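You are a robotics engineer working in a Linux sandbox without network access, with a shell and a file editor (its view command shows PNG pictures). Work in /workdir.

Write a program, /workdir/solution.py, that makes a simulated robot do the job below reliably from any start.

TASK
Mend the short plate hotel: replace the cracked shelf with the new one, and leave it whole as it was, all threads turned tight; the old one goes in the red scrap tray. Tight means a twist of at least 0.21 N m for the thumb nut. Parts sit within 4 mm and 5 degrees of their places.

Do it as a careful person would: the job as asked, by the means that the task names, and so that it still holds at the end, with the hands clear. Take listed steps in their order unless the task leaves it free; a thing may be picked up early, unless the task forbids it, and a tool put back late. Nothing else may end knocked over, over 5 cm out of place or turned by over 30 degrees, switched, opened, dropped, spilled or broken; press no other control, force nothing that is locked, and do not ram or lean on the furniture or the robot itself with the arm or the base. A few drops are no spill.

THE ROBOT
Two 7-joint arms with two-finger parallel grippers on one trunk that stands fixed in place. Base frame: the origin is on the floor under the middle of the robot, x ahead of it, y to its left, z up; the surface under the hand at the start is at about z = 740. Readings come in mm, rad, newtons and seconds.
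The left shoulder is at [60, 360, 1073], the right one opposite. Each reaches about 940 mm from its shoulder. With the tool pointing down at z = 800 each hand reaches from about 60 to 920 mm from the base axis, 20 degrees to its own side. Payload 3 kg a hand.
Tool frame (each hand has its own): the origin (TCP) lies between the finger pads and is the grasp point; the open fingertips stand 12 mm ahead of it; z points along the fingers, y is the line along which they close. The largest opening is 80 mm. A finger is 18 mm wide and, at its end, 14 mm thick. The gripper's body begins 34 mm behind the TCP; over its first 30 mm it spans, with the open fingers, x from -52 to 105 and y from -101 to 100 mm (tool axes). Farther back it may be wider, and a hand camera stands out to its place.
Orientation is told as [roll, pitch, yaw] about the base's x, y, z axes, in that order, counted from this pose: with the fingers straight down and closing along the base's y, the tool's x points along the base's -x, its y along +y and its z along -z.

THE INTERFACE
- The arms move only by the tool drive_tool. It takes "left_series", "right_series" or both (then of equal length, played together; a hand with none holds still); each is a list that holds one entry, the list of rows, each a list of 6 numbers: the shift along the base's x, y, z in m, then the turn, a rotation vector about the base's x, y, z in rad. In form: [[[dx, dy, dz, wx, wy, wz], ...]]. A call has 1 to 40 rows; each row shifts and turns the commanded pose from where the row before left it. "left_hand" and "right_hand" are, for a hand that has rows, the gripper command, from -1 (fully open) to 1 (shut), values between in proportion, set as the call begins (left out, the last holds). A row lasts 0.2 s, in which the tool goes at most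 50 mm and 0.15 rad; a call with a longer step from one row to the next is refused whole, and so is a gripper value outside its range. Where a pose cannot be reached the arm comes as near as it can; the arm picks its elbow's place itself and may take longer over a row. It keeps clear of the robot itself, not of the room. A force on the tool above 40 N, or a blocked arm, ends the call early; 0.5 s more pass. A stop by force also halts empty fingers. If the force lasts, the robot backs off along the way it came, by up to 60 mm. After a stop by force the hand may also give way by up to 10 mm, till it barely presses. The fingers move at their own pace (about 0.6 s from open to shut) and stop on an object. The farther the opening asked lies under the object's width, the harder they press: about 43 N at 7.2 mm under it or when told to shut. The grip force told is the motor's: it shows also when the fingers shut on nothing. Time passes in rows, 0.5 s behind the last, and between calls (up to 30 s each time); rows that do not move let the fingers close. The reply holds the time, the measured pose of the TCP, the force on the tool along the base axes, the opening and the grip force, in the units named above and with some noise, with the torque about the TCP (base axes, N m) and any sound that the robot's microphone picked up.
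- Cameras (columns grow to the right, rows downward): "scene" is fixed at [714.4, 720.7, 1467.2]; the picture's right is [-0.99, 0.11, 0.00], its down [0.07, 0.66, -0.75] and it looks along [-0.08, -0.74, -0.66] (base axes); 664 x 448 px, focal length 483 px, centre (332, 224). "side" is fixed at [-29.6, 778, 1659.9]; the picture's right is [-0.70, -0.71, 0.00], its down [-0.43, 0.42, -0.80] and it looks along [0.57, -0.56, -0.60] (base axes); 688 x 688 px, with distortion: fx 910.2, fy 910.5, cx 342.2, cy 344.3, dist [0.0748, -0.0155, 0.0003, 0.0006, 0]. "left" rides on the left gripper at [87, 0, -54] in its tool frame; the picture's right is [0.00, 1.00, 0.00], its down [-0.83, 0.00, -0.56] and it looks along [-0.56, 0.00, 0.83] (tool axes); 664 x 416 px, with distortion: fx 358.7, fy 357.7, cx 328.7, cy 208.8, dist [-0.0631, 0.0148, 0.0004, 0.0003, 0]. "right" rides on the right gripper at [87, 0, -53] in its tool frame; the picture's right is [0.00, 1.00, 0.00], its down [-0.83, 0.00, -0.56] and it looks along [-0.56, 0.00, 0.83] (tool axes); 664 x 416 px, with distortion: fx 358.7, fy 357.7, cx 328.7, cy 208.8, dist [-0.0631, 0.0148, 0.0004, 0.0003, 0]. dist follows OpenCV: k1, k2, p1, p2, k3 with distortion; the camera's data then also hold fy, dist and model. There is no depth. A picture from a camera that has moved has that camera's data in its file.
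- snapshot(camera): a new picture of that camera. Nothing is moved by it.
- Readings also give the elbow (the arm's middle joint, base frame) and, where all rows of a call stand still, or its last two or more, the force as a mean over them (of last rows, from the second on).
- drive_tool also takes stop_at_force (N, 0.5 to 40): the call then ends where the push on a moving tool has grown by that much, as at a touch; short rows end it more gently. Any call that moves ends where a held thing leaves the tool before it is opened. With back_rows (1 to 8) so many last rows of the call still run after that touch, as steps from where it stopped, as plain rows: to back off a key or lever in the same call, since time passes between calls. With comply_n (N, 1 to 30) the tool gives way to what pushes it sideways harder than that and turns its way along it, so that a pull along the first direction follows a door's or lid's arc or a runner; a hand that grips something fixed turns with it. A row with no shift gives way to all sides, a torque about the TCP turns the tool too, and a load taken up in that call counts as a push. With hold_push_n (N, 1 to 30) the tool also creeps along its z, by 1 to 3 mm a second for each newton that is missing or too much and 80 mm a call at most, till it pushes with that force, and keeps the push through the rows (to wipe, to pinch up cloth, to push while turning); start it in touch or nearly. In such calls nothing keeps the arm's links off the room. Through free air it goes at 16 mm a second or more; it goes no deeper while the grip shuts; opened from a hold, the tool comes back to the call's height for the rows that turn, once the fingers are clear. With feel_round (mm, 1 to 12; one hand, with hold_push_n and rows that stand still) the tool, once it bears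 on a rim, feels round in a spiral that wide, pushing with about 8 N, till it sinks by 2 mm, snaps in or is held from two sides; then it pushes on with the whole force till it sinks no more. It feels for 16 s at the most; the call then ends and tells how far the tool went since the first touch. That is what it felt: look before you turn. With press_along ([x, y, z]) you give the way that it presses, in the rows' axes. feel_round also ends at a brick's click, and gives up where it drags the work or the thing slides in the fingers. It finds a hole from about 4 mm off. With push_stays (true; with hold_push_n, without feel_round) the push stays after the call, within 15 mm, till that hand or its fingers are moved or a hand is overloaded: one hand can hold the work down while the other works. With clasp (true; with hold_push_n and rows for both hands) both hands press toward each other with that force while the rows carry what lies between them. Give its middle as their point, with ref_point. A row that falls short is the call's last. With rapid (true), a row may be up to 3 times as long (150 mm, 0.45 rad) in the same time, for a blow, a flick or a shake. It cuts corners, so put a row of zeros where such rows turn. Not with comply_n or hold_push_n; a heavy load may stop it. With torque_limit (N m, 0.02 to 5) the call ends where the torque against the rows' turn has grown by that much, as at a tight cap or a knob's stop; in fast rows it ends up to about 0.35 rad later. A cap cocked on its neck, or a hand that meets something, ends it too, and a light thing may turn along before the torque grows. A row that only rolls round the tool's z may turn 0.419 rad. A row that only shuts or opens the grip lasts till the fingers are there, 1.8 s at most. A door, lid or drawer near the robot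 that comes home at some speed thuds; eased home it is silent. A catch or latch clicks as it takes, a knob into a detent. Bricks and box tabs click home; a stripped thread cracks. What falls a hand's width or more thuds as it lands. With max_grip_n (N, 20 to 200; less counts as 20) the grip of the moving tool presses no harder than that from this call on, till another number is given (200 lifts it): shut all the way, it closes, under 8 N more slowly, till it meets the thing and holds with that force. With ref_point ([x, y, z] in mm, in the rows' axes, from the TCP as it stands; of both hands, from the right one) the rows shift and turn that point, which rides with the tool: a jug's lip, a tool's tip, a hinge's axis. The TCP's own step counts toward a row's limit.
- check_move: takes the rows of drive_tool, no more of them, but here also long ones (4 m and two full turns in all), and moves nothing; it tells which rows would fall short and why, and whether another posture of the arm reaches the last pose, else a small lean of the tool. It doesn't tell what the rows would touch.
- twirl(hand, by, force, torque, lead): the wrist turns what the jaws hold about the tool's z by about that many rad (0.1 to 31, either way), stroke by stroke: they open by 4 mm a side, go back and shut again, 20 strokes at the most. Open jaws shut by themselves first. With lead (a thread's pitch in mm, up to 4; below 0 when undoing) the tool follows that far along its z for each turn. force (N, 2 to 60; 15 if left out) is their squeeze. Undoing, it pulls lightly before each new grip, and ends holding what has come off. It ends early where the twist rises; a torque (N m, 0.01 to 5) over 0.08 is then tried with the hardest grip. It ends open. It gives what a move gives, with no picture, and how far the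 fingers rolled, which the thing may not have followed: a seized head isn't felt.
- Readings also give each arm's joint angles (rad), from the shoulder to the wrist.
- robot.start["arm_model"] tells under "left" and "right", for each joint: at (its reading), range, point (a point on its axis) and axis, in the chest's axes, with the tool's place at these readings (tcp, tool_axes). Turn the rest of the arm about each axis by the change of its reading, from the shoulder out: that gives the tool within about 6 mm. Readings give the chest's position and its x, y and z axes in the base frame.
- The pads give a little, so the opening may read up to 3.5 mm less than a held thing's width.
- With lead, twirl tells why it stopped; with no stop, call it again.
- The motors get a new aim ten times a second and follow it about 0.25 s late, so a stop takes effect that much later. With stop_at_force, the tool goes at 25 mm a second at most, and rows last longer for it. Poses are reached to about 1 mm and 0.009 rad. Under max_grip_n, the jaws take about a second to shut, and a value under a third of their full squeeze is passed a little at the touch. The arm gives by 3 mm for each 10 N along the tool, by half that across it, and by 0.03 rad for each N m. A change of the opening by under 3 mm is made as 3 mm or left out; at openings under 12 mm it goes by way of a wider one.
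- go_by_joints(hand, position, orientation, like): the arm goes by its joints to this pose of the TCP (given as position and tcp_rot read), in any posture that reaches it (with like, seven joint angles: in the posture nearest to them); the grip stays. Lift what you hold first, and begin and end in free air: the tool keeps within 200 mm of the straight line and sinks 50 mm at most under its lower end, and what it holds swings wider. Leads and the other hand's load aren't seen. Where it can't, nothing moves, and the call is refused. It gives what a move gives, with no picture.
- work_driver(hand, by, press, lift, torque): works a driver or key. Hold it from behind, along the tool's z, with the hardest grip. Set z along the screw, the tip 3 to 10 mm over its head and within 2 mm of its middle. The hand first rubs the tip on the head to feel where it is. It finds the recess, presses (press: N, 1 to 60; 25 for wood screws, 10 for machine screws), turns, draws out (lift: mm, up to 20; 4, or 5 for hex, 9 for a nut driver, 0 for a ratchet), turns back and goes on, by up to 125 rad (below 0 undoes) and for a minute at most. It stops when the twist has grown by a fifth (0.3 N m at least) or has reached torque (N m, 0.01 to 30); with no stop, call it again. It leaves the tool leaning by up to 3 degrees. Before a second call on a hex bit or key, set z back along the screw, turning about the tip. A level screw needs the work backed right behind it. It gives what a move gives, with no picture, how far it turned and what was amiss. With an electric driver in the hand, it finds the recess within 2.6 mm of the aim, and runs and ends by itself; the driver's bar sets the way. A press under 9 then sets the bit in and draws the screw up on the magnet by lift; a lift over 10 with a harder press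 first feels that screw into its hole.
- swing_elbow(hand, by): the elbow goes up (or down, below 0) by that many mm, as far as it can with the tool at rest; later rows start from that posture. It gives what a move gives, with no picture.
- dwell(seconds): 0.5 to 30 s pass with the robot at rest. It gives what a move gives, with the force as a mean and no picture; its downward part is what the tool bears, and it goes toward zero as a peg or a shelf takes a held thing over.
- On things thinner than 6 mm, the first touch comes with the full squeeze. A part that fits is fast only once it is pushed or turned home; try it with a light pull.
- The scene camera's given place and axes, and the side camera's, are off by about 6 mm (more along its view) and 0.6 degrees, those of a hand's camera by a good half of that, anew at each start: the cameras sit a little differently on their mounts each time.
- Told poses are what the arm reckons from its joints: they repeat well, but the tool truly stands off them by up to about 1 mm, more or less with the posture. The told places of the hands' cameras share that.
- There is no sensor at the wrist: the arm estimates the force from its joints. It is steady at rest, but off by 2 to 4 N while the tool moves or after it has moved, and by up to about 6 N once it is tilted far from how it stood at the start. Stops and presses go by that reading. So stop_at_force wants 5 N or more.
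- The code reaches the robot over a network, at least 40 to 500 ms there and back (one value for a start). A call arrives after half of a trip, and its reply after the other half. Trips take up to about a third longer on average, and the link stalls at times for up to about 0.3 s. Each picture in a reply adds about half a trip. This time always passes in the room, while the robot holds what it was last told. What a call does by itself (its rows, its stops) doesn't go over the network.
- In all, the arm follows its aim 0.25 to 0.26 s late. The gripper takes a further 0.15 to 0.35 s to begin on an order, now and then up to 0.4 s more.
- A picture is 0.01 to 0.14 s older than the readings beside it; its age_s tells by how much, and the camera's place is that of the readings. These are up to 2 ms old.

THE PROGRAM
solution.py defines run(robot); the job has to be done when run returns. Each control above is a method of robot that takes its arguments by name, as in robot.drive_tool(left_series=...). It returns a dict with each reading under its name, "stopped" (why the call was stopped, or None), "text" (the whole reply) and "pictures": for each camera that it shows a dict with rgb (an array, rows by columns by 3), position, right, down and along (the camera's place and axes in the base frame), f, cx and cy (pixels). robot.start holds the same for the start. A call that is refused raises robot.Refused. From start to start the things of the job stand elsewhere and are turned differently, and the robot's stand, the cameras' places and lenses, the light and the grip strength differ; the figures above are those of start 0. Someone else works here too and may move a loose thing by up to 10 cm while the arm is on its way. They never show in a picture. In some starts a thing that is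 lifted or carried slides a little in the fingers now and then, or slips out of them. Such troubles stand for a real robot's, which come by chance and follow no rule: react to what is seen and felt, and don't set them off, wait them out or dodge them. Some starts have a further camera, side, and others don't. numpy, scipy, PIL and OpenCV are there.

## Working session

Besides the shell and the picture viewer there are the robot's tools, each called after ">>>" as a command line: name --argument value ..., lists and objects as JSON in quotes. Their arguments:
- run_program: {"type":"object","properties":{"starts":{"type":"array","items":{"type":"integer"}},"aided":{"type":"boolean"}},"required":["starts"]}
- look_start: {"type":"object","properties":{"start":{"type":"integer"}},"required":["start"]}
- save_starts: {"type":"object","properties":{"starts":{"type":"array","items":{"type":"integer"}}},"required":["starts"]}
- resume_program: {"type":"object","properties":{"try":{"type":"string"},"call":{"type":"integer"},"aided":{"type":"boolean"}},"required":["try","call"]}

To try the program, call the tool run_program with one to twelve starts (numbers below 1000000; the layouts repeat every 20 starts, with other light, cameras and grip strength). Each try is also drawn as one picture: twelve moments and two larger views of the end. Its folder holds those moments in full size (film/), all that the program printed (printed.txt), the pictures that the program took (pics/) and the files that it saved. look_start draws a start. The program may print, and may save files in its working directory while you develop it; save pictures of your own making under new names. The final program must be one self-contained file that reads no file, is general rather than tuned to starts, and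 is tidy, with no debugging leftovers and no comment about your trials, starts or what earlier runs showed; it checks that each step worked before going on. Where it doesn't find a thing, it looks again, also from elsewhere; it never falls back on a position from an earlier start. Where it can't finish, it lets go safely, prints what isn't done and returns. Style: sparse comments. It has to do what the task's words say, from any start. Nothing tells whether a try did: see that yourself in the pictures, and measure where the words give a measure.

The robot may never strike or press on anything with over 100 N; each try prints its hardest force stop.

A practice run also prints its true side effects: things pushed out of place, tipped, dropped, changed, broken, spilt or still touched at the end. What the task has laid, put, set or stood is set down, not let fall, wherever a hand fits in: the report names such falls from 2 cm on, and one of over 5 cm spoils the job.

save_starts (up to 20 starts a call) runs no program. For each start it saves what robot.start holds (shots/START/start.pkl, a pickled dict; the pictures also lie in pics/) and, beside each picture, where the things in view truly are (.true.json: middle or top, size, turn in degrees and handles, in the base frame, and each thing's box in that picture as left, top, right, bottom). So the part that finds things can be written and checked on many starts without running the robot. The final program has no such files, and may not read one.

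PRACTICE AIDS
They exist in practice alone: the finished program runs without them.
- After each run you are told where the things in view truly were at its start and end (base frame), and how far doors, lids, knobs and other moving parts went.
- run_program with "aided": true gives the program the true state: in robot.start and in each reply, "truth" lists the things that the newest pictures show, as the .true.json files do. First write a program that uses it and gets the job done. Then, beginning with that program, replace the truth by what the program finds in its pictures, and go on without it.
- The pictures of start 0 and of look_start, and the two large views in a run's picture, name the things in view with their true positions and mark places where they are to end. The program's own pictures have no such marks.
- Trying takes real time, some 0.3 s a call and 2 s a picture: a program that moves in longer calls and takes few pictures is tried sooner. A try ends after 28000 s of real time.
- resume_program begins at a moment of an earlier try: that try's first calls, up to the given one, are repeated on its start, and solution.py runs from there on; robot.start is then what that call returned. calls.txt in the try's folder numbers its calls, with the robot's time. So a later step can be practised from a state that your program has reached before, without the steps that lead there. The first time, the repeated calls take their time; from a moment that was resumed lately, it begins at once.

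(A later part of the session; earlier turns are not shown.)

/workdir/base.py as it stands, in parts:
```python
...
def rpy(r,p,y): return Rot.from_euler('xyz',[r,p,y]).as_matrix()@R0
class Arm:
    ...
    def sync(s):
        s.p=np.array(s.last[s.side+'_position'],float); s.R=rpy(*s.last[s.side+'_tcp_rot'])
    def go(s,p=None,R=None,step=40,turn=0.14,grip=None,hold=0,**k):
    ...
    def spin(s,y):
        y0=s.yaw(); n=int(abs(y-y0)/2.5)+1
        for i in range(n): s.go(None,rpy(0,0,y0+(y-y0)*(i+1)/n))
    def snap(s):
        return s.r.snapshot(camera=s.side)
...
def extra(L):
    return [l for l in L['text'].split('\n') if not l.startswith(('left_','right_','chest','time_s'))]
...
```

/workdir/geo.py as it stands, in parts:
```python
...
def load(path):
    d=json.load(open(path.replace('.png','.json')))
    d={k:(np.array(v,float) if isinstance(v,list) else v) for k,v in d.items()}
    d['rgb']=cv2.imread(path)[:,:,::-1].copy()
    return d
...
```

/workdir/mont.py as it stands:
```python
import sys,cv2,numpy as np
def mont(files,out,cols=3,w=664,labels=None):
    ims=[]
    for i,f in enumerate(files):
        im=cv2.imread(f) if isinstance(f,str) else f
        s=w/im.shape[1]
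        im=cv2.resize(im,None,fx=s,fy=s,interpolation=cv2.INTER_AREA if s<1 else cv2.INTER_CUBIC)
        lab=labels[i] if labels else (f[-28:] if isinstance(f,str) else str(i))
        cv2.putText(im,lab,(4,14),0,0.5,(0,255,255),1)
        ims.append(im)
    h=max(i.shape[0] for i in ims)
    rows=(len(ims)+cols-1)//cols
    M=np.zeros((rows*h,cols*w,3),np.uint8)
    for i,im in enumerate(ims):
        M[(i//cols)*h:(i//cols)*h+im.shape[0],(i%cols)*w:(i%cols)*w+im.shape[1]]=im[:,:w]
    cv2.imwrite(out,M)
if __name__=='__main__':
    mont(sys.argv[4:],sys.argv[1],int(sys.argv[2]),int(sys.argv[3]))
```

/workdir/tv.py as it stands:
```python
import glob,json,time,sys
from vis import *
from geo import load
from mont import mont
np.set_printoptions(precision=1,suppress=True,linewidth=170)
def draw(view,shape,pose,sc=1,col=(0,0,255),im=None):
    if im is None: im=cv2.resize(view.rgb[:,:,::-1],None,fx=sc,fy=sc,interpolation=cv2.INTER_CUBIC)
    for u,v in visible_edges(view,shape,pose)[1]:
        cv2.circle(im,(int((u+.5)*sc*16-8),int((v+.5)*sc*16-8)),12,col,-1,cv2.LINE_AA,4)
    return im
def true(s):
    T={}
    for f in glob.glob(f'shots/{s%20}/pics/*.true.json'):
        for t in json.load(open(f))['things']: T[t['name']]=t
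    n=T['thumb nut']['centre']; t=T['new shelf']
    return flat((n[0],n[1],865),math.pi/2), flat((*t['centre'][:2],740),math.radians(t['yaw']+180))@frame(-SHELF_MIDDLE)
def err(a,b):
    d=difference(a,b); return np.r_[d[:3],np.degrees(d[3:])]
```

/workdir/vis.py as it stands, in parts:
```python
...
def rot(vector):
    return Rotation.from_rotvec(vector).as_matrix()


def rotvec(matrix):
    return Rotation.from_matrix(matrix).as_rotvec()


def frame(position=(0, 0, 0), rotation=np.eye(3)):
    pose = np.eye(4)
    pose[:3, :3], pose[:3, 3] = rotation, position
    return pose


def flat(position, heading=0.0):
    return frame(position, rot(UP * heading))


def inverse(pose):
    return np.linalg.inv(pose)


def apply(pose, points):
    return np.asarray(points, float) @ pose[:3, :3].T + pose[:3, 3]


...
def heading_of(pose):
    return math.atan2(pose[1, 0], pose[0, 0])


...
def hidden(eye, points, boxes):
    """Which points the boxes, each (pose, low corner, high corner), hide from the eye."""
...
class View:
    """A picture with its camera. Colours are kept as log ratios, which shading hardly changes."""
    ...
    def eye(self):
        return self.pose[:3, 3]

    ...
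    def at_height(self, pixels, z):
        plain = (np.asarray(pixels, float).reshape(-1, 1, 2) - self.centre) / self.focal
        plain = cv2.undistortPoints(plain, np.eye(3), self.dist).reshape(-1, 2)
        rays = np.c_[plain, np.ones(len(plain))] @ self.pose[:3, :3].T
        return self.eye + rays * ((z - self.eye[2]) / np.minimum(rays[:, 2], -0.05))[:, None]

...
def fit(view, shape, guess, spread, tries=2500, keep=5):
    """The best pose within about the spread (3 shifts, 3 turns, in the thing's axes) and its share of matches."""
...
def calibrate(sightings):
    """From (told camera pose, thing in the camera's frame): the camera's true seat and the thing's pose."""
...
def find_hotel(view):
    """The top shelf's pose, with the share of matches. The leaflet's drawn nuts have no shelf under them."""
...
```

>>> resume_program --try "008_start0" --call 123 --aided true

```text
start 0: the program ran to its end; ended at 511 s after 71 calls; force stops 0; side effects: ht nut is still touched; picture: runs/009_start0/film.png
truly, at the start (base frame, mm): shelf middle [675.0, -21.0, 777.0], turned -90.0 degrees; shelf middle [675.0, -21.0, 812.0], turned -90.0 degrees; new shelf middle [735.0, 245.0, 757.0], turned 100.0 degrees; shelf middle [675.0, -21.0, 882.0], turned -90.0 degrees; thumb nut middle [675.0, -105.0, 910.0], turned -90.0 degrees; cracked shelf middle [675.0, -21.0, 847.0], turned -90.0 degrees; scrap top [695.0, -310.0, 744.0], turned -90.0 degrees; blue well insert middle [640.0, 420.0, 753.0], turned -90.0 degrees; green well insert middle [715.0, 420.0, 753.0], turned -90.0 degrees
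truly, at the end (base frame, mm): shelf middle [675.0, -21.0, 777.0], turned -90.0 degrees; shelf middle [675.0, -21.0, 812.0], turned -90.0 degrees; new shelf middle [735.0, 245.0, 757.0], turned 100.0 degrees; shelf middle [675.0, -21.0, 882.0], turned -90.0 degrees; thumb nut middle [675.0, -105.0, 909.0], turned 99.0 degrees; cracked shelf middle [675.0, -21.0, 847.0], turned -90.0 degrees; scrap top [695.0, -310.0, 744.0], turned -90.0 degrees; leaflet middle [926.0, -141.0, 873.0], turned -81.0 degrees; red scrap tray middle [695.0, -310.0, 755.0], turned -90.0 degrees; blue well insert middle [640.0, 420.0, 753.0], turned -90.0 degrees; green well insert middle [640.0, 492.0, 753.0], turned -90.0 degrees; yellow well insert middle [640.0, 565.0, 753.0], turned -90.0 degrees
-167:0.2right joints allow a turn about the tool's z of: [2.967, -3.84] | 34:-176:0.2right joints allow a turn about the tool's z of: [2.793, -3.84] | 32:-179:0.18right joints allow a turn about the tool's z of: [2.793, -4.014] | 29:178:0.16right joints allow a turn about the tool's z of: [2.618, -4.014] | 26:175:0.26right joints allow a turn about the tool's z of: [2.618, -4.014] | 23:172:0.24right joints allow a turn about the tool's z of: [2.618, -4.189] | 21:170:0.2right joints allow a turn about the tool's z of: [2.443, -4.189] | 17:167:0.27right joints allow a turn about the tool's z of: [2.094, -4.189] | 15:164:0.13right joints allow a turn about the tool's z of: [2.443, -4.189] | 12:161:0.04right joints allow a turn about the tool's z of: [2.443, -4.363] | 9:158:0.05right joints allow a turn about the tool's z of: [2.269, -4.363] | 6:155:0.19right joints allow a turn about the tool's z of: [2.269, -4.363] | 3:152:0.14right joints allow a turn about the tool's z of: [2.269, -4.538] | 1:149:0.22right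 joints allow a turn about the tool's z of: [2.094, -4.538] | -3:146:0.08right joints allow a turn about the tool's z of: [2.094, -4.538] | -6:143:0.1right joints allow a turn about the tool's z of: [2.094, -4.538] | -8:141:0.19right joints allow a turn about the tool's z of: [2.094, -4.712] | -11:138:0.12right joints allow a turn about the tool's z of: [1.92, -4.712] | -14:135:0.21right joints allow a turn about the tool's z of: [1.92, -4.712] | -17:132:0.06right joints allow a turn about the tool's z of: [1.92, -4.887] | -20:129:0.14right joints allow a turn about the tool's z of: [1.745, -4.887] | -22:127:0.15right joints allow a turn about the tool's z of: [1.745, -4.887] | -26:124:-0.05right joints allow a turn about the tool's z of: [1.745, -4.887] | -28:121:-0.09right joints allow a turn about the tool's z of: [1.745, -5.061] | -31:118:-0.1right joints allow a turn about the tool's z of: [1.571, -5.061] | -34:115:-0.05right joints allow a turn about the tool's z of: [1.571, -5.061] | -37:113:0.11right joints allow a turn about the tool's z of: [1.571, -5.236] | -39:110:0.22right joints allow a turn about the tool's z of: [1.396, -5.236] | -42:107:0.2right joints allow a turn about the tool's z of: [1.396, -5.236] | -46:104:-0.02right joints allow a turn about the tool's z of: [1.396, -5.236] | -48:101:-0.03right joints allow a turn about the tool's z of: [1.396, -5.411] | -51:99:-0.04right joints allow a turn about the tool's z of: [1.222, -5.411]
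```

```bash
cd /workdir; sed 's/right joints allow[^]]*\]//g' runs/009_start0/printed.txt; ls runs/009_start0; ls runs/009_start0/pics | head -3; cat runs/009_start0/pics/$(ls runs/009_start0/pics | grep json | tail -1) | cut -c1-600
```

```text
60:-150:0.06 | 52:-159:0.09 | 43:-167:0.2 | 34:-176:0.2 | 32:-179:0.18 | 29:178:0.16 | 26:175:0.26 | 23:172:0.24 | 21:170:0.2 | 17:167:0.27 | 15:164:0.13 | 12:161:0.04 | 9:158:0.05 | 6:155:0.19 | 3:152:0.14 | 1:149:0.22 | -3:146:0.08 | -6:143:0.1 | -8:141:0.19 | -11:138:0.12 | -14:135:0.21 | -17:132:0.06 | -20:129:0.14 | -22:127:0.15 | -26:124:-0.05 | -28:121:-0.09 | -31:118:-0.1 | -34:115:-0.05 | -37:113:0.11 | -39:110:0.22 | -42:107:0.2 | -46:104:-0.02 | -48:101:-0.03 | -51:99:-0.04
calls.txt
film
film.png
pics
printed.txt
solution.py
140_right.json
140_right.png
146_right.json
{"position": [619.4, -36.8, 968.5], "right": [0.7781, 0.628, 0.0149], "down": [0.5122, -0.6482, 0.5634], "along": [0.3634, -0.4307, -0.826], "f": 358.7, "cx": 328.7, "cy": 208.8, "fy": 357.7, "dist": [-0.0631, 0.0148, 0.0004, 0.0003, 0], "model": "radial", "age_s": 0.032}
```

```bash
cd /workdir; tail -1 runs/009_start0/calls.txt
cat > exp1.py <<'E'
def run(robot):
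    global print
    P=print; print=lambda *a: None
    R=Arm(robot,'right')
    R.go(grip=-0.5,hold=5); R.go([675,-105,914],rpy(0,0,1.2),hold=2)
    for tq in (0.3,0.3,0.4,0.5,0.7,1.0):
        L=robot.twirl(hand='right',by=4,lead=1.25,force=20,torque=tq)
        S=R.snap(); n=[t for t in S['truth'] if t['name']=='thumb nut'][0]
        P(tq,L['time_s'],n['yaw'],n['centre'][2],n['foot_top_z'],extra(L),extra(S)[:1])
E
cat base.py exp1.py > solution.py
```

```text
194 511.2 s snapshot
```

>>> resume_program --try "009_start0" --call 194 --aided true

```text
start 0: the program ran to its end; ended at 650 s after 14 calls; force stops 0; side effects: none; picture: runs/010_start0/film.png
truly, at the start (base frame, mm): shelf middle [675.0, -21.0, 777.0], turned -90.0 degrees; shelf middle [675.0, -21.0, 812.0], turned -90.0 degrees; new shelf middle [735.0, 245.0, 757.0], turned 100.0 degrees; shelf middle [675.0, -21.0, 882.0], turned -90.0 degrees; thumb nut middle [675.0, -105.0, 910.0], turned -90.0 degrees; cracked shelf middle [675.0, -21.0, 847.0], turned -90.0 degrees; scrap top [695.0, -310.0, 744.0], turned -90.0 degrees; blue well insert middle [640.0, 420.0, 753.0], turned -90.0 degrees; green well insert middle [715.0, 420.0, 753.0], turned -90.0 degrees
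truly, at the end (base frame, mm): shelf middle [675.0, -21.0, 777.0], turned -90.0 degrees; shelf middle [675.0, -21.0, 812.0], turned -90.0 degrees; new shelf middle [735.0, 245.0, 757.0], turned 100.0 degrees; shelf middle [675.0, -21.0, 882.0], turned -90.0 degrees; thumb nut middle [675.0, -105.0, 909.0], turned 72.0 degrees; cracked shelf middle [675.0, -21.0, 847.0], turned -90.0 degrees; scrap top [695.0, -310.0, 744.0], turned -90.0 degrees; leaflet middle [926.0, -141.0, 873.0], turned -81.0 degrees; red scrap tray middle [695.0, -310.0, 755.0], turned -90.0 degrees; blue well insert middle [640.0, 420.0, 753.0], turned -90.0 degrees; green well insert middle [640.0, 492.0, 753.0], turned -90.0 degrees; yellow well insert middle [640.0, 565.0, 753.0], turned -90.0 degrees
0.3 532.2 84.0 909.0 [900.0, 919.0] ['fingers rolled: 0.367', 'strokes: 2', 'stopped: the twist at the wrist rose to the torque asked for'] ['taken']
0.3 559.2 81.0 909.0 [900.0, 919.0] ['fingers rolled: 1.309', 'strokes: 4', 'stopped: the twist at the wrist rose to the torque asked for'] ['taken']
0.4 585.9 86.0 909.0 [900.0, 919.0] ['fingers rolled: 1.466', 'strokes: 3', 'stopped: the twist at the wrist rose to the torque asked for'] ['taken']
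0.5 608.4 77.0 909.0 [900.0, 919.0] ['fingers rolled: 3.997', 'strokes: 3'] ['taken']
0.7 629.0 74.0 909.0 [900.0, 919.0] ['fingers rolled: 3.997', 'strokes: 3'] ['taken']
1.0 650.1 72.0 909.0 [900.0, 919.0] ['fingers rolled: 3.997', 'strokes: 3'] ['taken']
```

```bash
cd /workdir; cat > exp1.py <<'E'
def run(robot):
    global print
    P=print; print=lambda *a: None
    R=Arm(robot,'right')
    R.go([675,-105,914],rpy(0,0,2.9),hold=2); R.spin(2.9)
    a=2.9; out=[]
    for i in range(22):
        L0=R.go(grip=1,hold=7)
        a-=0.8 if i<2 else 0.2
        R.go(None,rpy(0,0,a),turn=0.07); L=R.go(hold=4)
        L2=R.go(grip=0,hold=7); L2=R.go(hold=3)
        S=R.snap(); n=[t for t in S['truth'] if t['name']=='thumb nut']
        out.append(f"{math.degrees(L['right_tcp_rot'][2]):.0f}: nut {n[0]['yaw']:.0f} M {L0['right_moment'][2]} {L['right_moment'][2]} {L2['right_moment'][2]} d {L['right_moment'][2]-L2['right_moment'][2]:.2f} w {L['right_grip_width']}"+''.join(l for l in extra(L) if 'allow' not in l))
    P('\n'.join(out))
E
cat base.py exp1.py > solution.py
```

```text
(no output)
```

>>> resume_program --try "007_start0" --call 32 --aided true

```text
start 0: the program ran to its end; ended at 600 s after 136 calls; force stops 0; side effects: none; picture: runs/011_start0/film.png
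truly, at the start (base frame, mm): shelf middle [675.0, -21.0, 777.0], turned -90.0 degrees; shelf middle [675.0, -21.0, 812.0], turned -90.0 degrees; new shelf middle [735.0, 245.0, 757.0], turned 100.0 degrees; shelf middle [675.0, -21.0, 882.0], turned -90.0 degrees; thumb nut middle [675.0, -105.0, 910.0], turned -90.0 degrees; cracked shelf middle [675.0, -21.0, 847.0], turned -90.0 degrees; scrap top [695.0, -310.0, 744.0], turned -90.0 degrees; blue well insert middle [640.0, 420.0, 753.0], turned -90.0 degrees; green well insert middle [715.0, 420.0, 753.0], turned -90.0 degrees
truly, at the end (base frame, mm): shelf middle [675.0, -21.0, 777.0], turned -90.0 degrees; shelf middle [675.0, -21.0, 812.0], turned -90.0 degrees; new shelf middle [735.0, 245.0, 757.0], turned 100.0 degrees; shelf middle [675.0, -21.0, 882.0], turned -90.0 degrees; thumb nut middle [675.0, -105.0, 909.0], turned 72.0 degrees; cracked shelf middle [675.0, -21.0, 847.0], turned -90.0 degrees; scrap top [695.0, -310.0, 744.0], turned -90.0 degrees; leaflet middle [926.0, -141.0, 873.0], turned -81.0 degrees; red scrap tray middle [695.0, -310.0, 755.0], turned -90.0 degrees; blue well insert middle [640.0, 420.0, 753.0], turned -90.0 degrees; green well insert middle [640.0, 492.0, 753.0], turned -90.0 degrees; yellow well insert middle [640.0, 565.0, 753.0], turned -90.0 degrees
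-179: nut -92 M 0.03 0.13 0.14 d -0.01 w 31.1
135: nut -138 M 0.16 0.15 0.13 d 0.02 w 31.1
124: nut -150 M 0.26 0.3 0.21 d 0.09 w 31.1
112: nut -161 M 0.2 0.37 0.26 d 0.11 w 31.1
101: nut -172 M 0.34 0.17 0.07 d 0.10 w 31.1
89: nut 177 M 0.09 0.09 0.04 d 0.05 w 31.1
78: nut 165 M 0.0 0.23 0.06 d 0.17 w 31.1
67: nut 154 M 0.07 0.12 0.05 d 0.07 w 31.1
55: nut 144 M 0.0 0.36 0.15 d 0.21 w 31.1
44: nut 133 M 0.16 0.17 0.02 d 0.15 w 31.1
32: nut 125 M -0.13 0.08 0.03 d 0.05 w 31.1
21: nut 124 M 0.15 0.22 0.13 d 0.09 w 30.3
9: nut 114 M 0.17 0.06 -0.13 d 0.19 w 30.3
-2: nut 104 M -0.11 0.52 0.28 d 0.24 w 30.3
-13: nut 93 M 0.41 0.58 0.03 d 0.55 w 30.3
-25: nut 85 M 0.1 0.21 0.02 d 0.19 w 30.7
-37: nut 84 M 0.3 -0.32 -0.16 d -0.16 w 31.1
-48: nut 84 M 0.01 -0.28 -0.06 d -0.22 w 30.3
-59: nut 78 M -0.02 0.44 0.04 d 0.40 w 30.3
-71: nut 73 M 0.14 0.23 -0.07 d 0.30 w 31.1
-83: nut 73 M -0.04 0.12 0.08 d 0.04 w 31.1
-94: nut 72 M -0.06 0.38 0.06 d 0.32 w 30.3
```

```bash
cd /workdir; cat > t3.py <<'E'
from tv import *
for s in range(20):
    H,N=true(s); T={}
    for f in glob.glob(f'shots/{s}/pics/*.true.json'):
        for t in json.load(open(f))['things']: T.setdefault(t['name'],[]); (t['centre'] not in [u['centre'] for u in T[t['name']]]) and T[t['name']].append(t)
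    h=H[:3,3]
    o=' '.join(f"{k[:8]}({u['centre'][0]-h[0]:.0f},{u['centre'][1]-h[1]:.0f},y{u['yaw']:.0f})" for k,v in T.items() for u in v if 'leaf' in k or 'lid' in k or 'blue' in k)
    print(s,h[:2],'hub',(N[:3,3]-h)[:2],'head',round(math.degrees(heading_of(N))),'tip',(apply(N,[186,0,0])-h)[:2],o)
import pickle
m=pickle.load(open('shots/0/start.pkl','rb'))
print(m['arm_model']['right']['range'],m['arm_model']['left']['range'],list(m.keys()))
E
python3 t3.py
```

```text
Traceback (most recent call last):
  File "/workdir/t3.py", line 5, in <module>
    for t in json.load(open(f))['things']: T.setdefault(t['name'],[]); (t['centre'] not in [u['centre'] for u in T[t['name']]]) and T[t['name']].append(t)
                                                                        ~^^^^^^^^^^
KeyError: 'centre'
```

```bash
cd /workdir; sed -i "s/for t in json.load(open(f))\['things'\]:/for t in [t for t in json.load(open(f))['things'] if 'centre' in t]:/" t3.py; python3 t3.py
```

```text
0 [ 675. -105.] hub [ 45.4 432.7] head -80 tip [ 77.7 249.5] blue wel(-35,525,y-90)
1 [ 775. -105.] hub [ 36.7 385.3] head -175 tip [-148.6  369.1] 
2 [ 625. -105.] hub [ -0.3 408.2] head -98 tip [-26.2 224. ] 
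3 [ 575. -205.] hub [-59.6 441.7] head -80 tip [-27.3 258.5] 
4 [ 575. -105.] hub [-160.   323.6] head 36 tip [ -9.5 433. ] blue wel(-35,525,y-90)
5 [ 575. -105.] hub [ 48.  435.9] head -108 tip [ -9.5 259. ] blue wel(-35,525,y-90) blue wel(40,597,y-90) leaflet(220,-58,y-93)
6 [ 575. -105.] hub [-227.9  276.9] head -2 tip [-42.1 270.4] leaflet(319,67,y-94)
7 [ 575. -155.] hub [-83. 311.] head 0 tip [103. 311.] 
8 [ 575. -205.] hub [117.2 394.5] head 168 tip [-64.8 433.2] 
9 [ 575. -105.] hub [ -3.  238.5] head 79 tip [ 32.5 421.1] leaflet(240,-27,y-96)
10 [ 675. -105.] hub [-50.  285.1] head -171 tip [-233.7  256. ] 
11 [ 575. -105.] hub [-208.1  289.5] head 25 tip [-39.6 368.1] 
12 [ 625. -155.] hub [104.4 302.8] head 173 tip [-80.2 325.4] 
13 [ 675. -105.] hub [ 36.3 328.8] head 24 tip [206.2 404.5] blue wel(-35,525,y-90)
14 [ 675. -105.] hub [-17.2 375.5] head -32 tip [140.5 276.9] 
15 [ 675. -105.] hub [ 64.1 427.5] head -155 tip [-104.4  348.9] blue wel(-35,525,y-90)
16 [ 575. -105.] hub [-140.   194.3] head 120 tip [-233.   355.3] 
17 [ 575. -105.] hub [123.1 226.1] head 88 tip [129.6 411.9] 
18 [ 625. -105.] hub [-47.6 401.3] head -137 tip [-183.6  274.4] leaflet(224,-13,y-90) blue wel(-35,525,y-90)
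19 [ 625. -155.] hub [-68.9 318.6] head 3 tip [116.9 328.3] 
[[-2.86234, 2.86234], [-1.72788, 1.72788], [-2.86234, 2.86234], [0.10472, 3.03687], [-2.86234, 2.86234], [-0.57596, 3.12414], [-3.64774, 2.07694]] [[-2.86234, 2.86234], [-1.72788, 1.72788], [-2.86234, 2.86234], [0.10472, 3.03687], [-2.86234, 2.86234], [-0.57596, 3.12414], [-3.64774, 2.07694]] ['stopped', 'text', 'time_s', 'left_position', 'left_tcp_rot', 'left_wrist_force', 'left_moment', 'left_grip_width', 'left_finger_force', 'left_joint angles', 'left_elbow', 'right_position', 'right_tcp_rot', 'right_wrist_force', 'right_moment', 'right_grip_width', 'right_finger_force', 'right_joint angles', 'right_elbow', 'chest position', 'chest axes', 'pictures', 'arm_model']
```

```bash
cd /workdir; cat > t4.py <<'E'
from tv import *
CAM=frame((87,0,-53.5),rot(rotvec(np.array([[0,1,0],[-.829,0,-.559],[-.559,0,.829]]).T)))
def finger_boxes(tool,w):
    out=[]
    for turn in (0,math.pi):
        p=tool@flat((0,0,0),turn)
        out+=[(p,(-10.5,w/2+0.5,-14),(10.5,w/2+15,13)),(p,(-11,w/2+6,-22),(11,w/2+24,-6)),(p,(-12,w/2+10,-36),(12,w/2+36,-16))]
    return out
def shade(v,im):
    h,w=v.rgb.shape[:2]
    u,vv=np.meshgrid(np.arange(0,w,4),np.arange(0,h,4)); px=np.c_[u.ravel(),vv.ravel()]
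    P=v.at_height(px,600); m=hidden(v.eye,P,v.boxes)
    for a,b in px[m]: im[b,a]=(0,255,0)
    return im
if __name__=='__main__':
    D='runs/004_start0/pics/'
    H,N=true(0); p,q=find_hotel(View(load(D+'006_right.png')))
    S=[]
    for f in ('003','006','008'):
        v=View(load(D+f+'_right.png')); p2,q=fit(v,hotel_shape,p,np.array([5,5,5,.015,.015,.02])); S.append((v.told,inverse(v.pose)@p2))
    v=View(load(D+'039_right.png')); p2,q=fit(v,shelf_shape,p,np.array([5,5,5,.015,.015,.02])); S.append((v.told,inverse(v.pose)@p2))
    m,T,r=calibrate(S); print(err(np.eye(4),m),err(H,T),r)
    ims=[]
    for f,w,shape,pos in [('010',80,nut_shape,(675,-105,900)),('022',31,nut_shape,(674,-105.2,942.5)),('028',31,nut_shape,(540.3,-299.8,753)),('031',80,nut_shape,(540.8,-300.5,740)),('033',80,nut_shape,(540.8,-300.5,740)),('045',36,shelf_shape,(675,-105,865)),('052',36,shelf_shape,(675,-105,928)),('043',80,shelf_shape,(675,-105,865))]:
        pic=load(D+f+'_right.png'); v=View(pic,m); tool=v.told@inverse(CAM); v.boxes=finger_boxes(tool,w)
        g=flat(pos,math.pi/2)
        sp=np.array([3,3,3,.04,.04,.001]) if shape is nut_shape else np.array([3,3,3,.04,.04,.04])
        p,q=fit(v,shape,g,sp); print(f,round(q,2),err(g,p),tool[:3,3])
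        ims.append(shade(v,draw(v,shape,p)))
    mont(ims,'v/a.png',2,664)
E
python3 t4.py
```

```text
[ 2.   2.  -1.2 -0.1 -0.1 -0. ] [ 1.1  0.1 -1.2  0.3  0.1  0.1] 3.077572864313538
010 0.67 [-1.5 -1.1 -2.1  0.9 -1.   0. ] [ 675.6 -105.6  915.1]
022 0.72 [-1.3  1.2 -2.1 -0.7 -2.3 -0. ] [ 673.8 -105.1  960.7]
028 0.74 [-0.1 -2.9 -2.5 -0.9  1.1 -0. ] [ 540.8 -299.8  770.8]
031 0.81 [ 0.3 -2.7 -2.1 -0.7  0.1  0. ] [ 541.4 -300.2  758.2]
033 0.86 [ 0.8 -1.9 -3.3 -0.8  0.  -0. ] [ 539.8 -299.1  830.2]
045 0.8 [ 0.5  0.2 -0.9 -0.1  0.8  0.1] [ 674.6 -105.   887.1]
052 0.78 [ 0.5 -0.4 -0.1 -0.1  0.7  0.1] [ 675.2 -105.   950.9]
043 0.83 [ 0.6 -0.3 -1.   0.1  0.8  0.1] [ 674.5 -105.   887. ]
```

View /workdir/v/a.png

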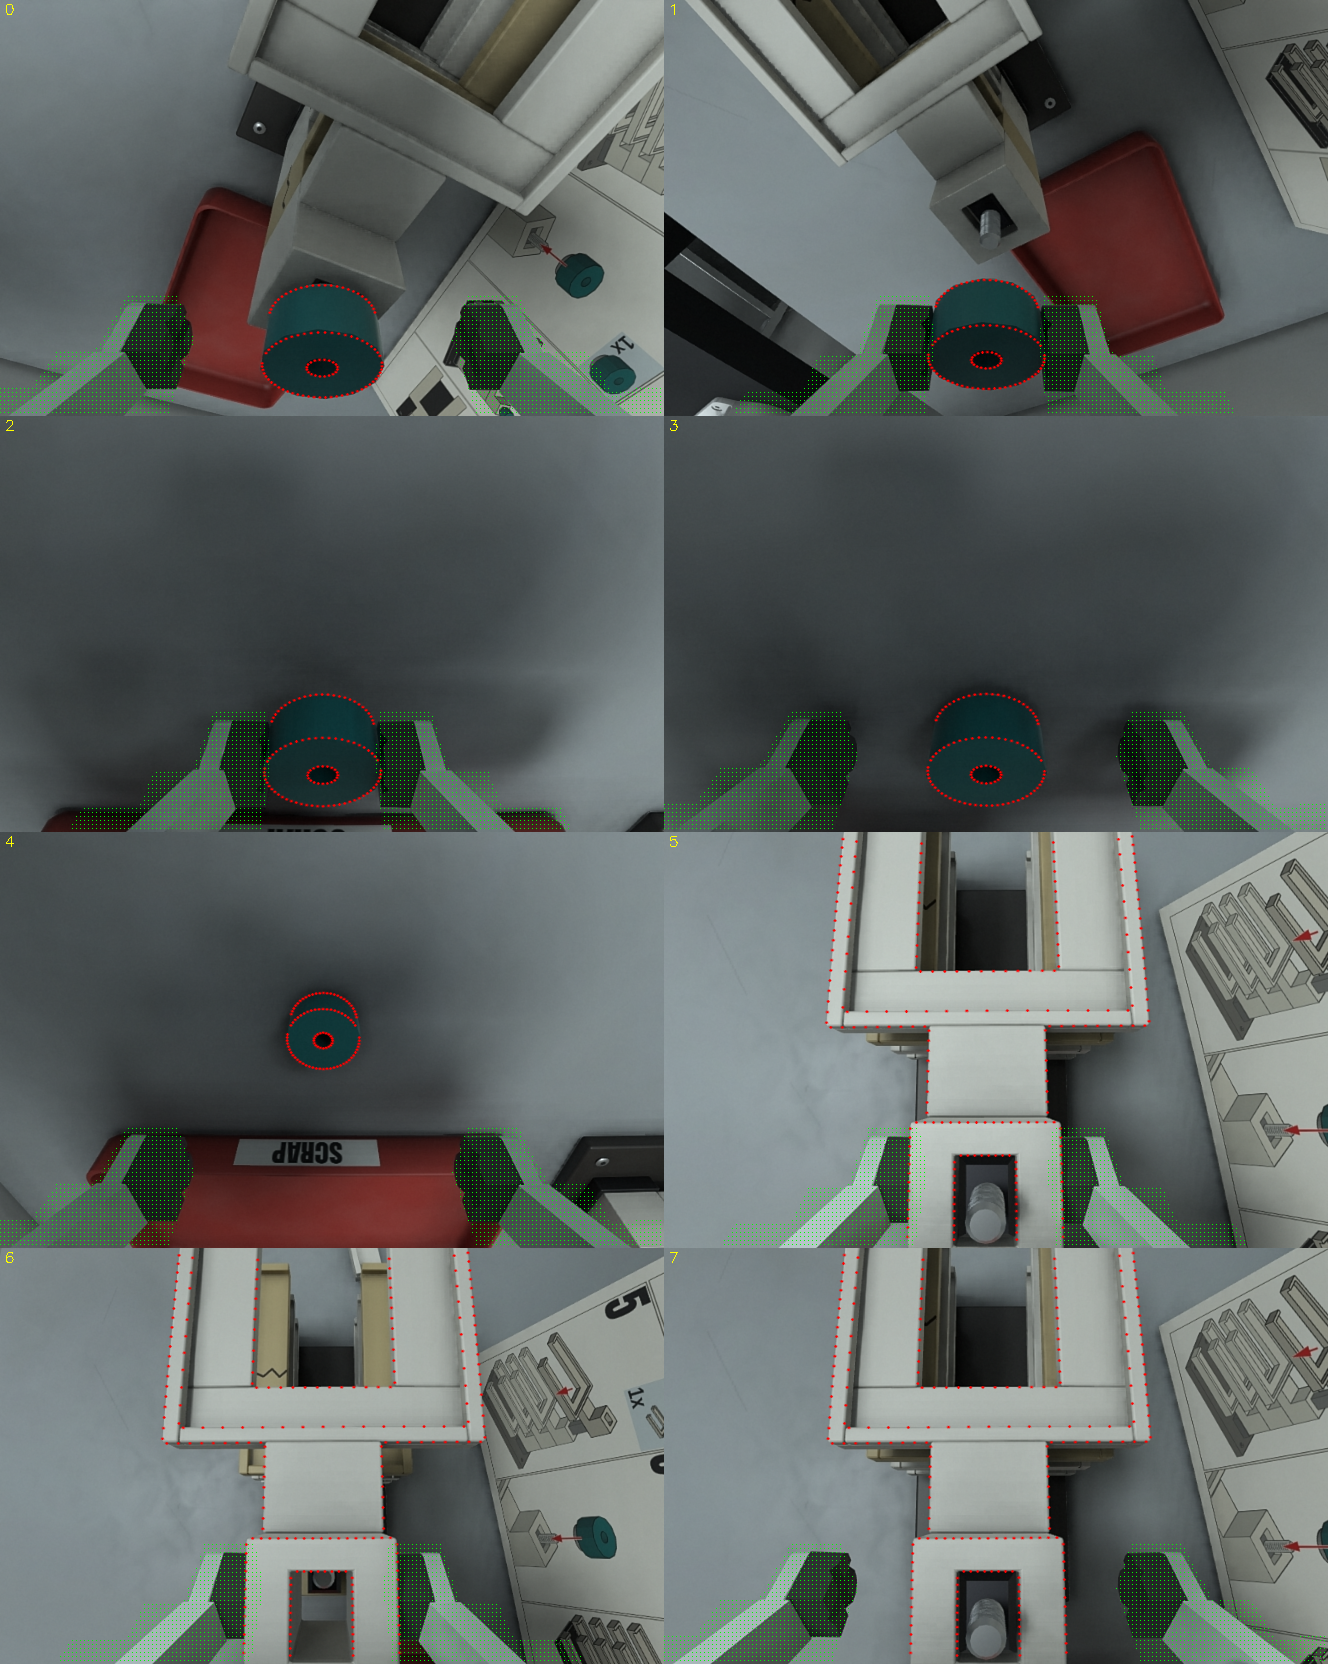

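```bash
cd /workdir; cat > exp1.py <<'E'
def run(robot):
    global print
    P=print; print=lambda *a: None
    R=Arm(robot,'right')
    def nut():
        S=R.snap(); n=[t for t in S['truth'] if t['name']=='thumb nut'][0]; return n['centre'],n['tilt']
    for dx,dy,feel in [(1,0,0),(2,0,0),(3,0,0),(0,2,0),(0,3,0),(-3,0,1),(0,0,1),(2.5,3,1)]:
        R.go([675+dx,-105+dy,934],hold=2)
        for i in range(2):
            e=np.array([675+dx,-105+dy,934])-R.last['right_position']; R.go(R.p+e,hold=1)
        L=R.go(R.p-[0,0,16],step=1.5,stop_at_force=5)
        P((dx,dy),L['right_position'],L['right_wrist_force'],nut())
        if feel:
            t=L['time_s']
            L=R.last=robot.drive_tool(right_series=[[[0]*6]*3],hold_push_n=6,feel_round=5); R.sync()
            P('   feel',round(L['time_s']-t),L['right_position'],L['right_wrist_force'],nut(),L['stopped'],[l[:150] for l in extra(L) if 'allow' not in l])
        R.go(R.p+[0,0,12],step=4)
E
cat base.py exp1.py > solution.py
```

```text
(no output)
```

>>> resume_program --try "007_start0" --call 23 --aided true

```text
start 0: the program ran to its end; ended at 279 s after 54 calls; force stops 0; side effects: ht nut is still touched; picture: runs/012_start0/film.png
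truly, at the start (base frame, mm): shelf middle [675.0, -21.0, 777.0], turned -90.0 degrees; shelf middle [675.0, -21.0, 812.0], turned -90.0 degrees; new shelf middle [735.0, 245.0, 757.0], turned 100.0 degrees; shelf middle [675.0, -21.0, 882.0], turned -90.0 degrees; thumb nut middle [675.0, -105.0, 910.0], turned -90.0 degrees; cracked shelf middle [675.0, -21.0, 847.0], turned -90.0 degrees; scrap top [695.0, -310.0, 744.0], turned -90.0 degrees; blue well insert middle [640.0, 420.0, 753.0], turned -90.0 degrees; green well insert middle [715.0, 420.0, 753.0], turned -90.0 degrees
truly, at the end (base frame, mm): shelf middle [675.0, -21.0, 777.0], turned -90.0 degrees; shelf middle [675.0, -21.0, 811.0], turned -90.0 degrees; new shelf middle [735.0, 245.0, 757.0], turned 100.0 degrees; shelf middle [675.0, -21.0, 881.0], turned -90.0 degrees; thumb nut middle [675.0, -105.0, 929.0], turned 154.0 degrees; cracked shelf middle [675.0, -21.0, 846.0], turned -90.0 degrees; scrap top [695.0, -310.0, 744.0], turned -90.0 degrees; leaflet middle [926.0, -141.0, 873.0], turned -81.0 degrees; red scrap tray middle [695.0, -310.0, 755.0], turned -90.0 degrees; blue well insert middle [640.0, 420.0, 753.0], turned -90.0 degrees; green well insert middle [640.0, 492.0, 753.0], turned -90.0 degrees; yellow well insert middle [640.0, 565.0, 753.0], turned -90.0 degrees
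(1, 0) [675.0, -105.0, 924.7] [0.4, 1.1, 1.1] ([675.0, -105.0, 917.0], 0)
(2, 0) [676.8, -104.8, 931.7] [1.9, 0.7, 0.4] ([677.0, -105.0, 924.0], 0)
(3, 0) [678.0, -105.2, 931.6] [0.4, 1.0, 1.6] ([678.0, -105.0, 924.0], 0)
(0, 2) [675.4, -103.3, 931.7] [2.2, 1.4, 0.7] ([675.0, -103.0, 924.0], 0)
(0, 3) [675.4, -101.3, 931.8] [0.8, 0.5, 0.0] ([675.0, -101.0, 924.0], 0)
(-3, 0) [671.7, -104.4, 931.7] [1.2, 0.0, 1.1] ([672.0, -104.0, 924.0], 0)
   feel 7 [675.1, -104.9, 925.0] [-0.3, 1.9, 0.5] ([675.0, -105.0, 917.0], 0) stopped in row 3 (right hand): it sank and bears again, or is held from two sides; the commanded pose is now the measured one ['the right tool went since the first touch: [3.2, -0.7, -6.7]', 'stopped in row 3 (right hand): it sank and bears again, or is held from two sides; the commanded pose is now the measured one']
(0, 0) [675.1, -105.0, 925.2] [-0.5, 1.5, 0.9] ([675.0, -105.0, 917.0], 0)
   feel 4 [675.1, -105.0, 925.2] [-0.4, 1.8, 0.6] ([675.0, -105.0, 917.0], 0) stopped in row 3 (right hand): it sank and bears again, or is held from two sides; the commanded pose is now the measured one ['the right tool went since the first touch: [0.0, 0.0, 0.0]', 'stopped in row 3 (right hand): it sank and bears again, or is held from two sides; the commanded pose is now the measured one']
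(2.5, 3) [677.3, -101.2, 932.1] [1.0, 0.3, 1.4] ([677.0, -101.0, 924.0], 0)
   feel 5 [675.0, -104.9, 925.3] [0.9, -0.7, 1.0] ([675.0, -105.0, 917.0], 0) stopped in row 3 (right hand): it sank and bears again, or is held from two sides; the commanded pose is now the measured one ['the right tool went since the first touch: [-2.5, -3.8, -6.8]', 'stopped in row 3 (right hand): it sank and bears again, or is held from two sides; the commanded pose is now the measured one']
```

```bash
cd /workdir; python3 mont.py v/a.png 3 460 shots/6/pics/000_side.png shots/17/pics/000_side.png shots/8/pics/000_side.png runs/006_start17/pics/002_left.png runs/006_start13/pics/002_left.png runs/006_start9/pics/002_left.png; grep -h -A6 '"leaflet"' shots/*/pics/*.true.json | head -0; python3 - <<'E'
import json,glob
from tv import *
for s in range(20):
    H,N=true(s); h=H[:3,3]; out=set()
    for f in glob.glob(f'shots/{s}/pics/*.true.json'):
        for t in json.load(open(f))['things']:
            if 'centre' in t and not any(k in t['name'] for k in('shelf','nut','insert','scrap')): out.add((t['name'],round(t['centre'][0]-h[0]),round(t['centre'][1]-h[1]),t['yaw'],tuple(t['size'])))
    if out: print(s,out)
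E
```

```text
5 {('leaflet', 220, -58, -93.0, (420.0, 193.0, 265.0))}
6 {('leaflet', 319, 67, -94.0, (420.0, 193.0, 265.0))}
9 {('leaflet', 240, -27, -96.0, (420.0, 193.0, 265.0))}
18 {('leaflet', 224, -13, -90.0, (420.0, 193.0, 265.0))}
```

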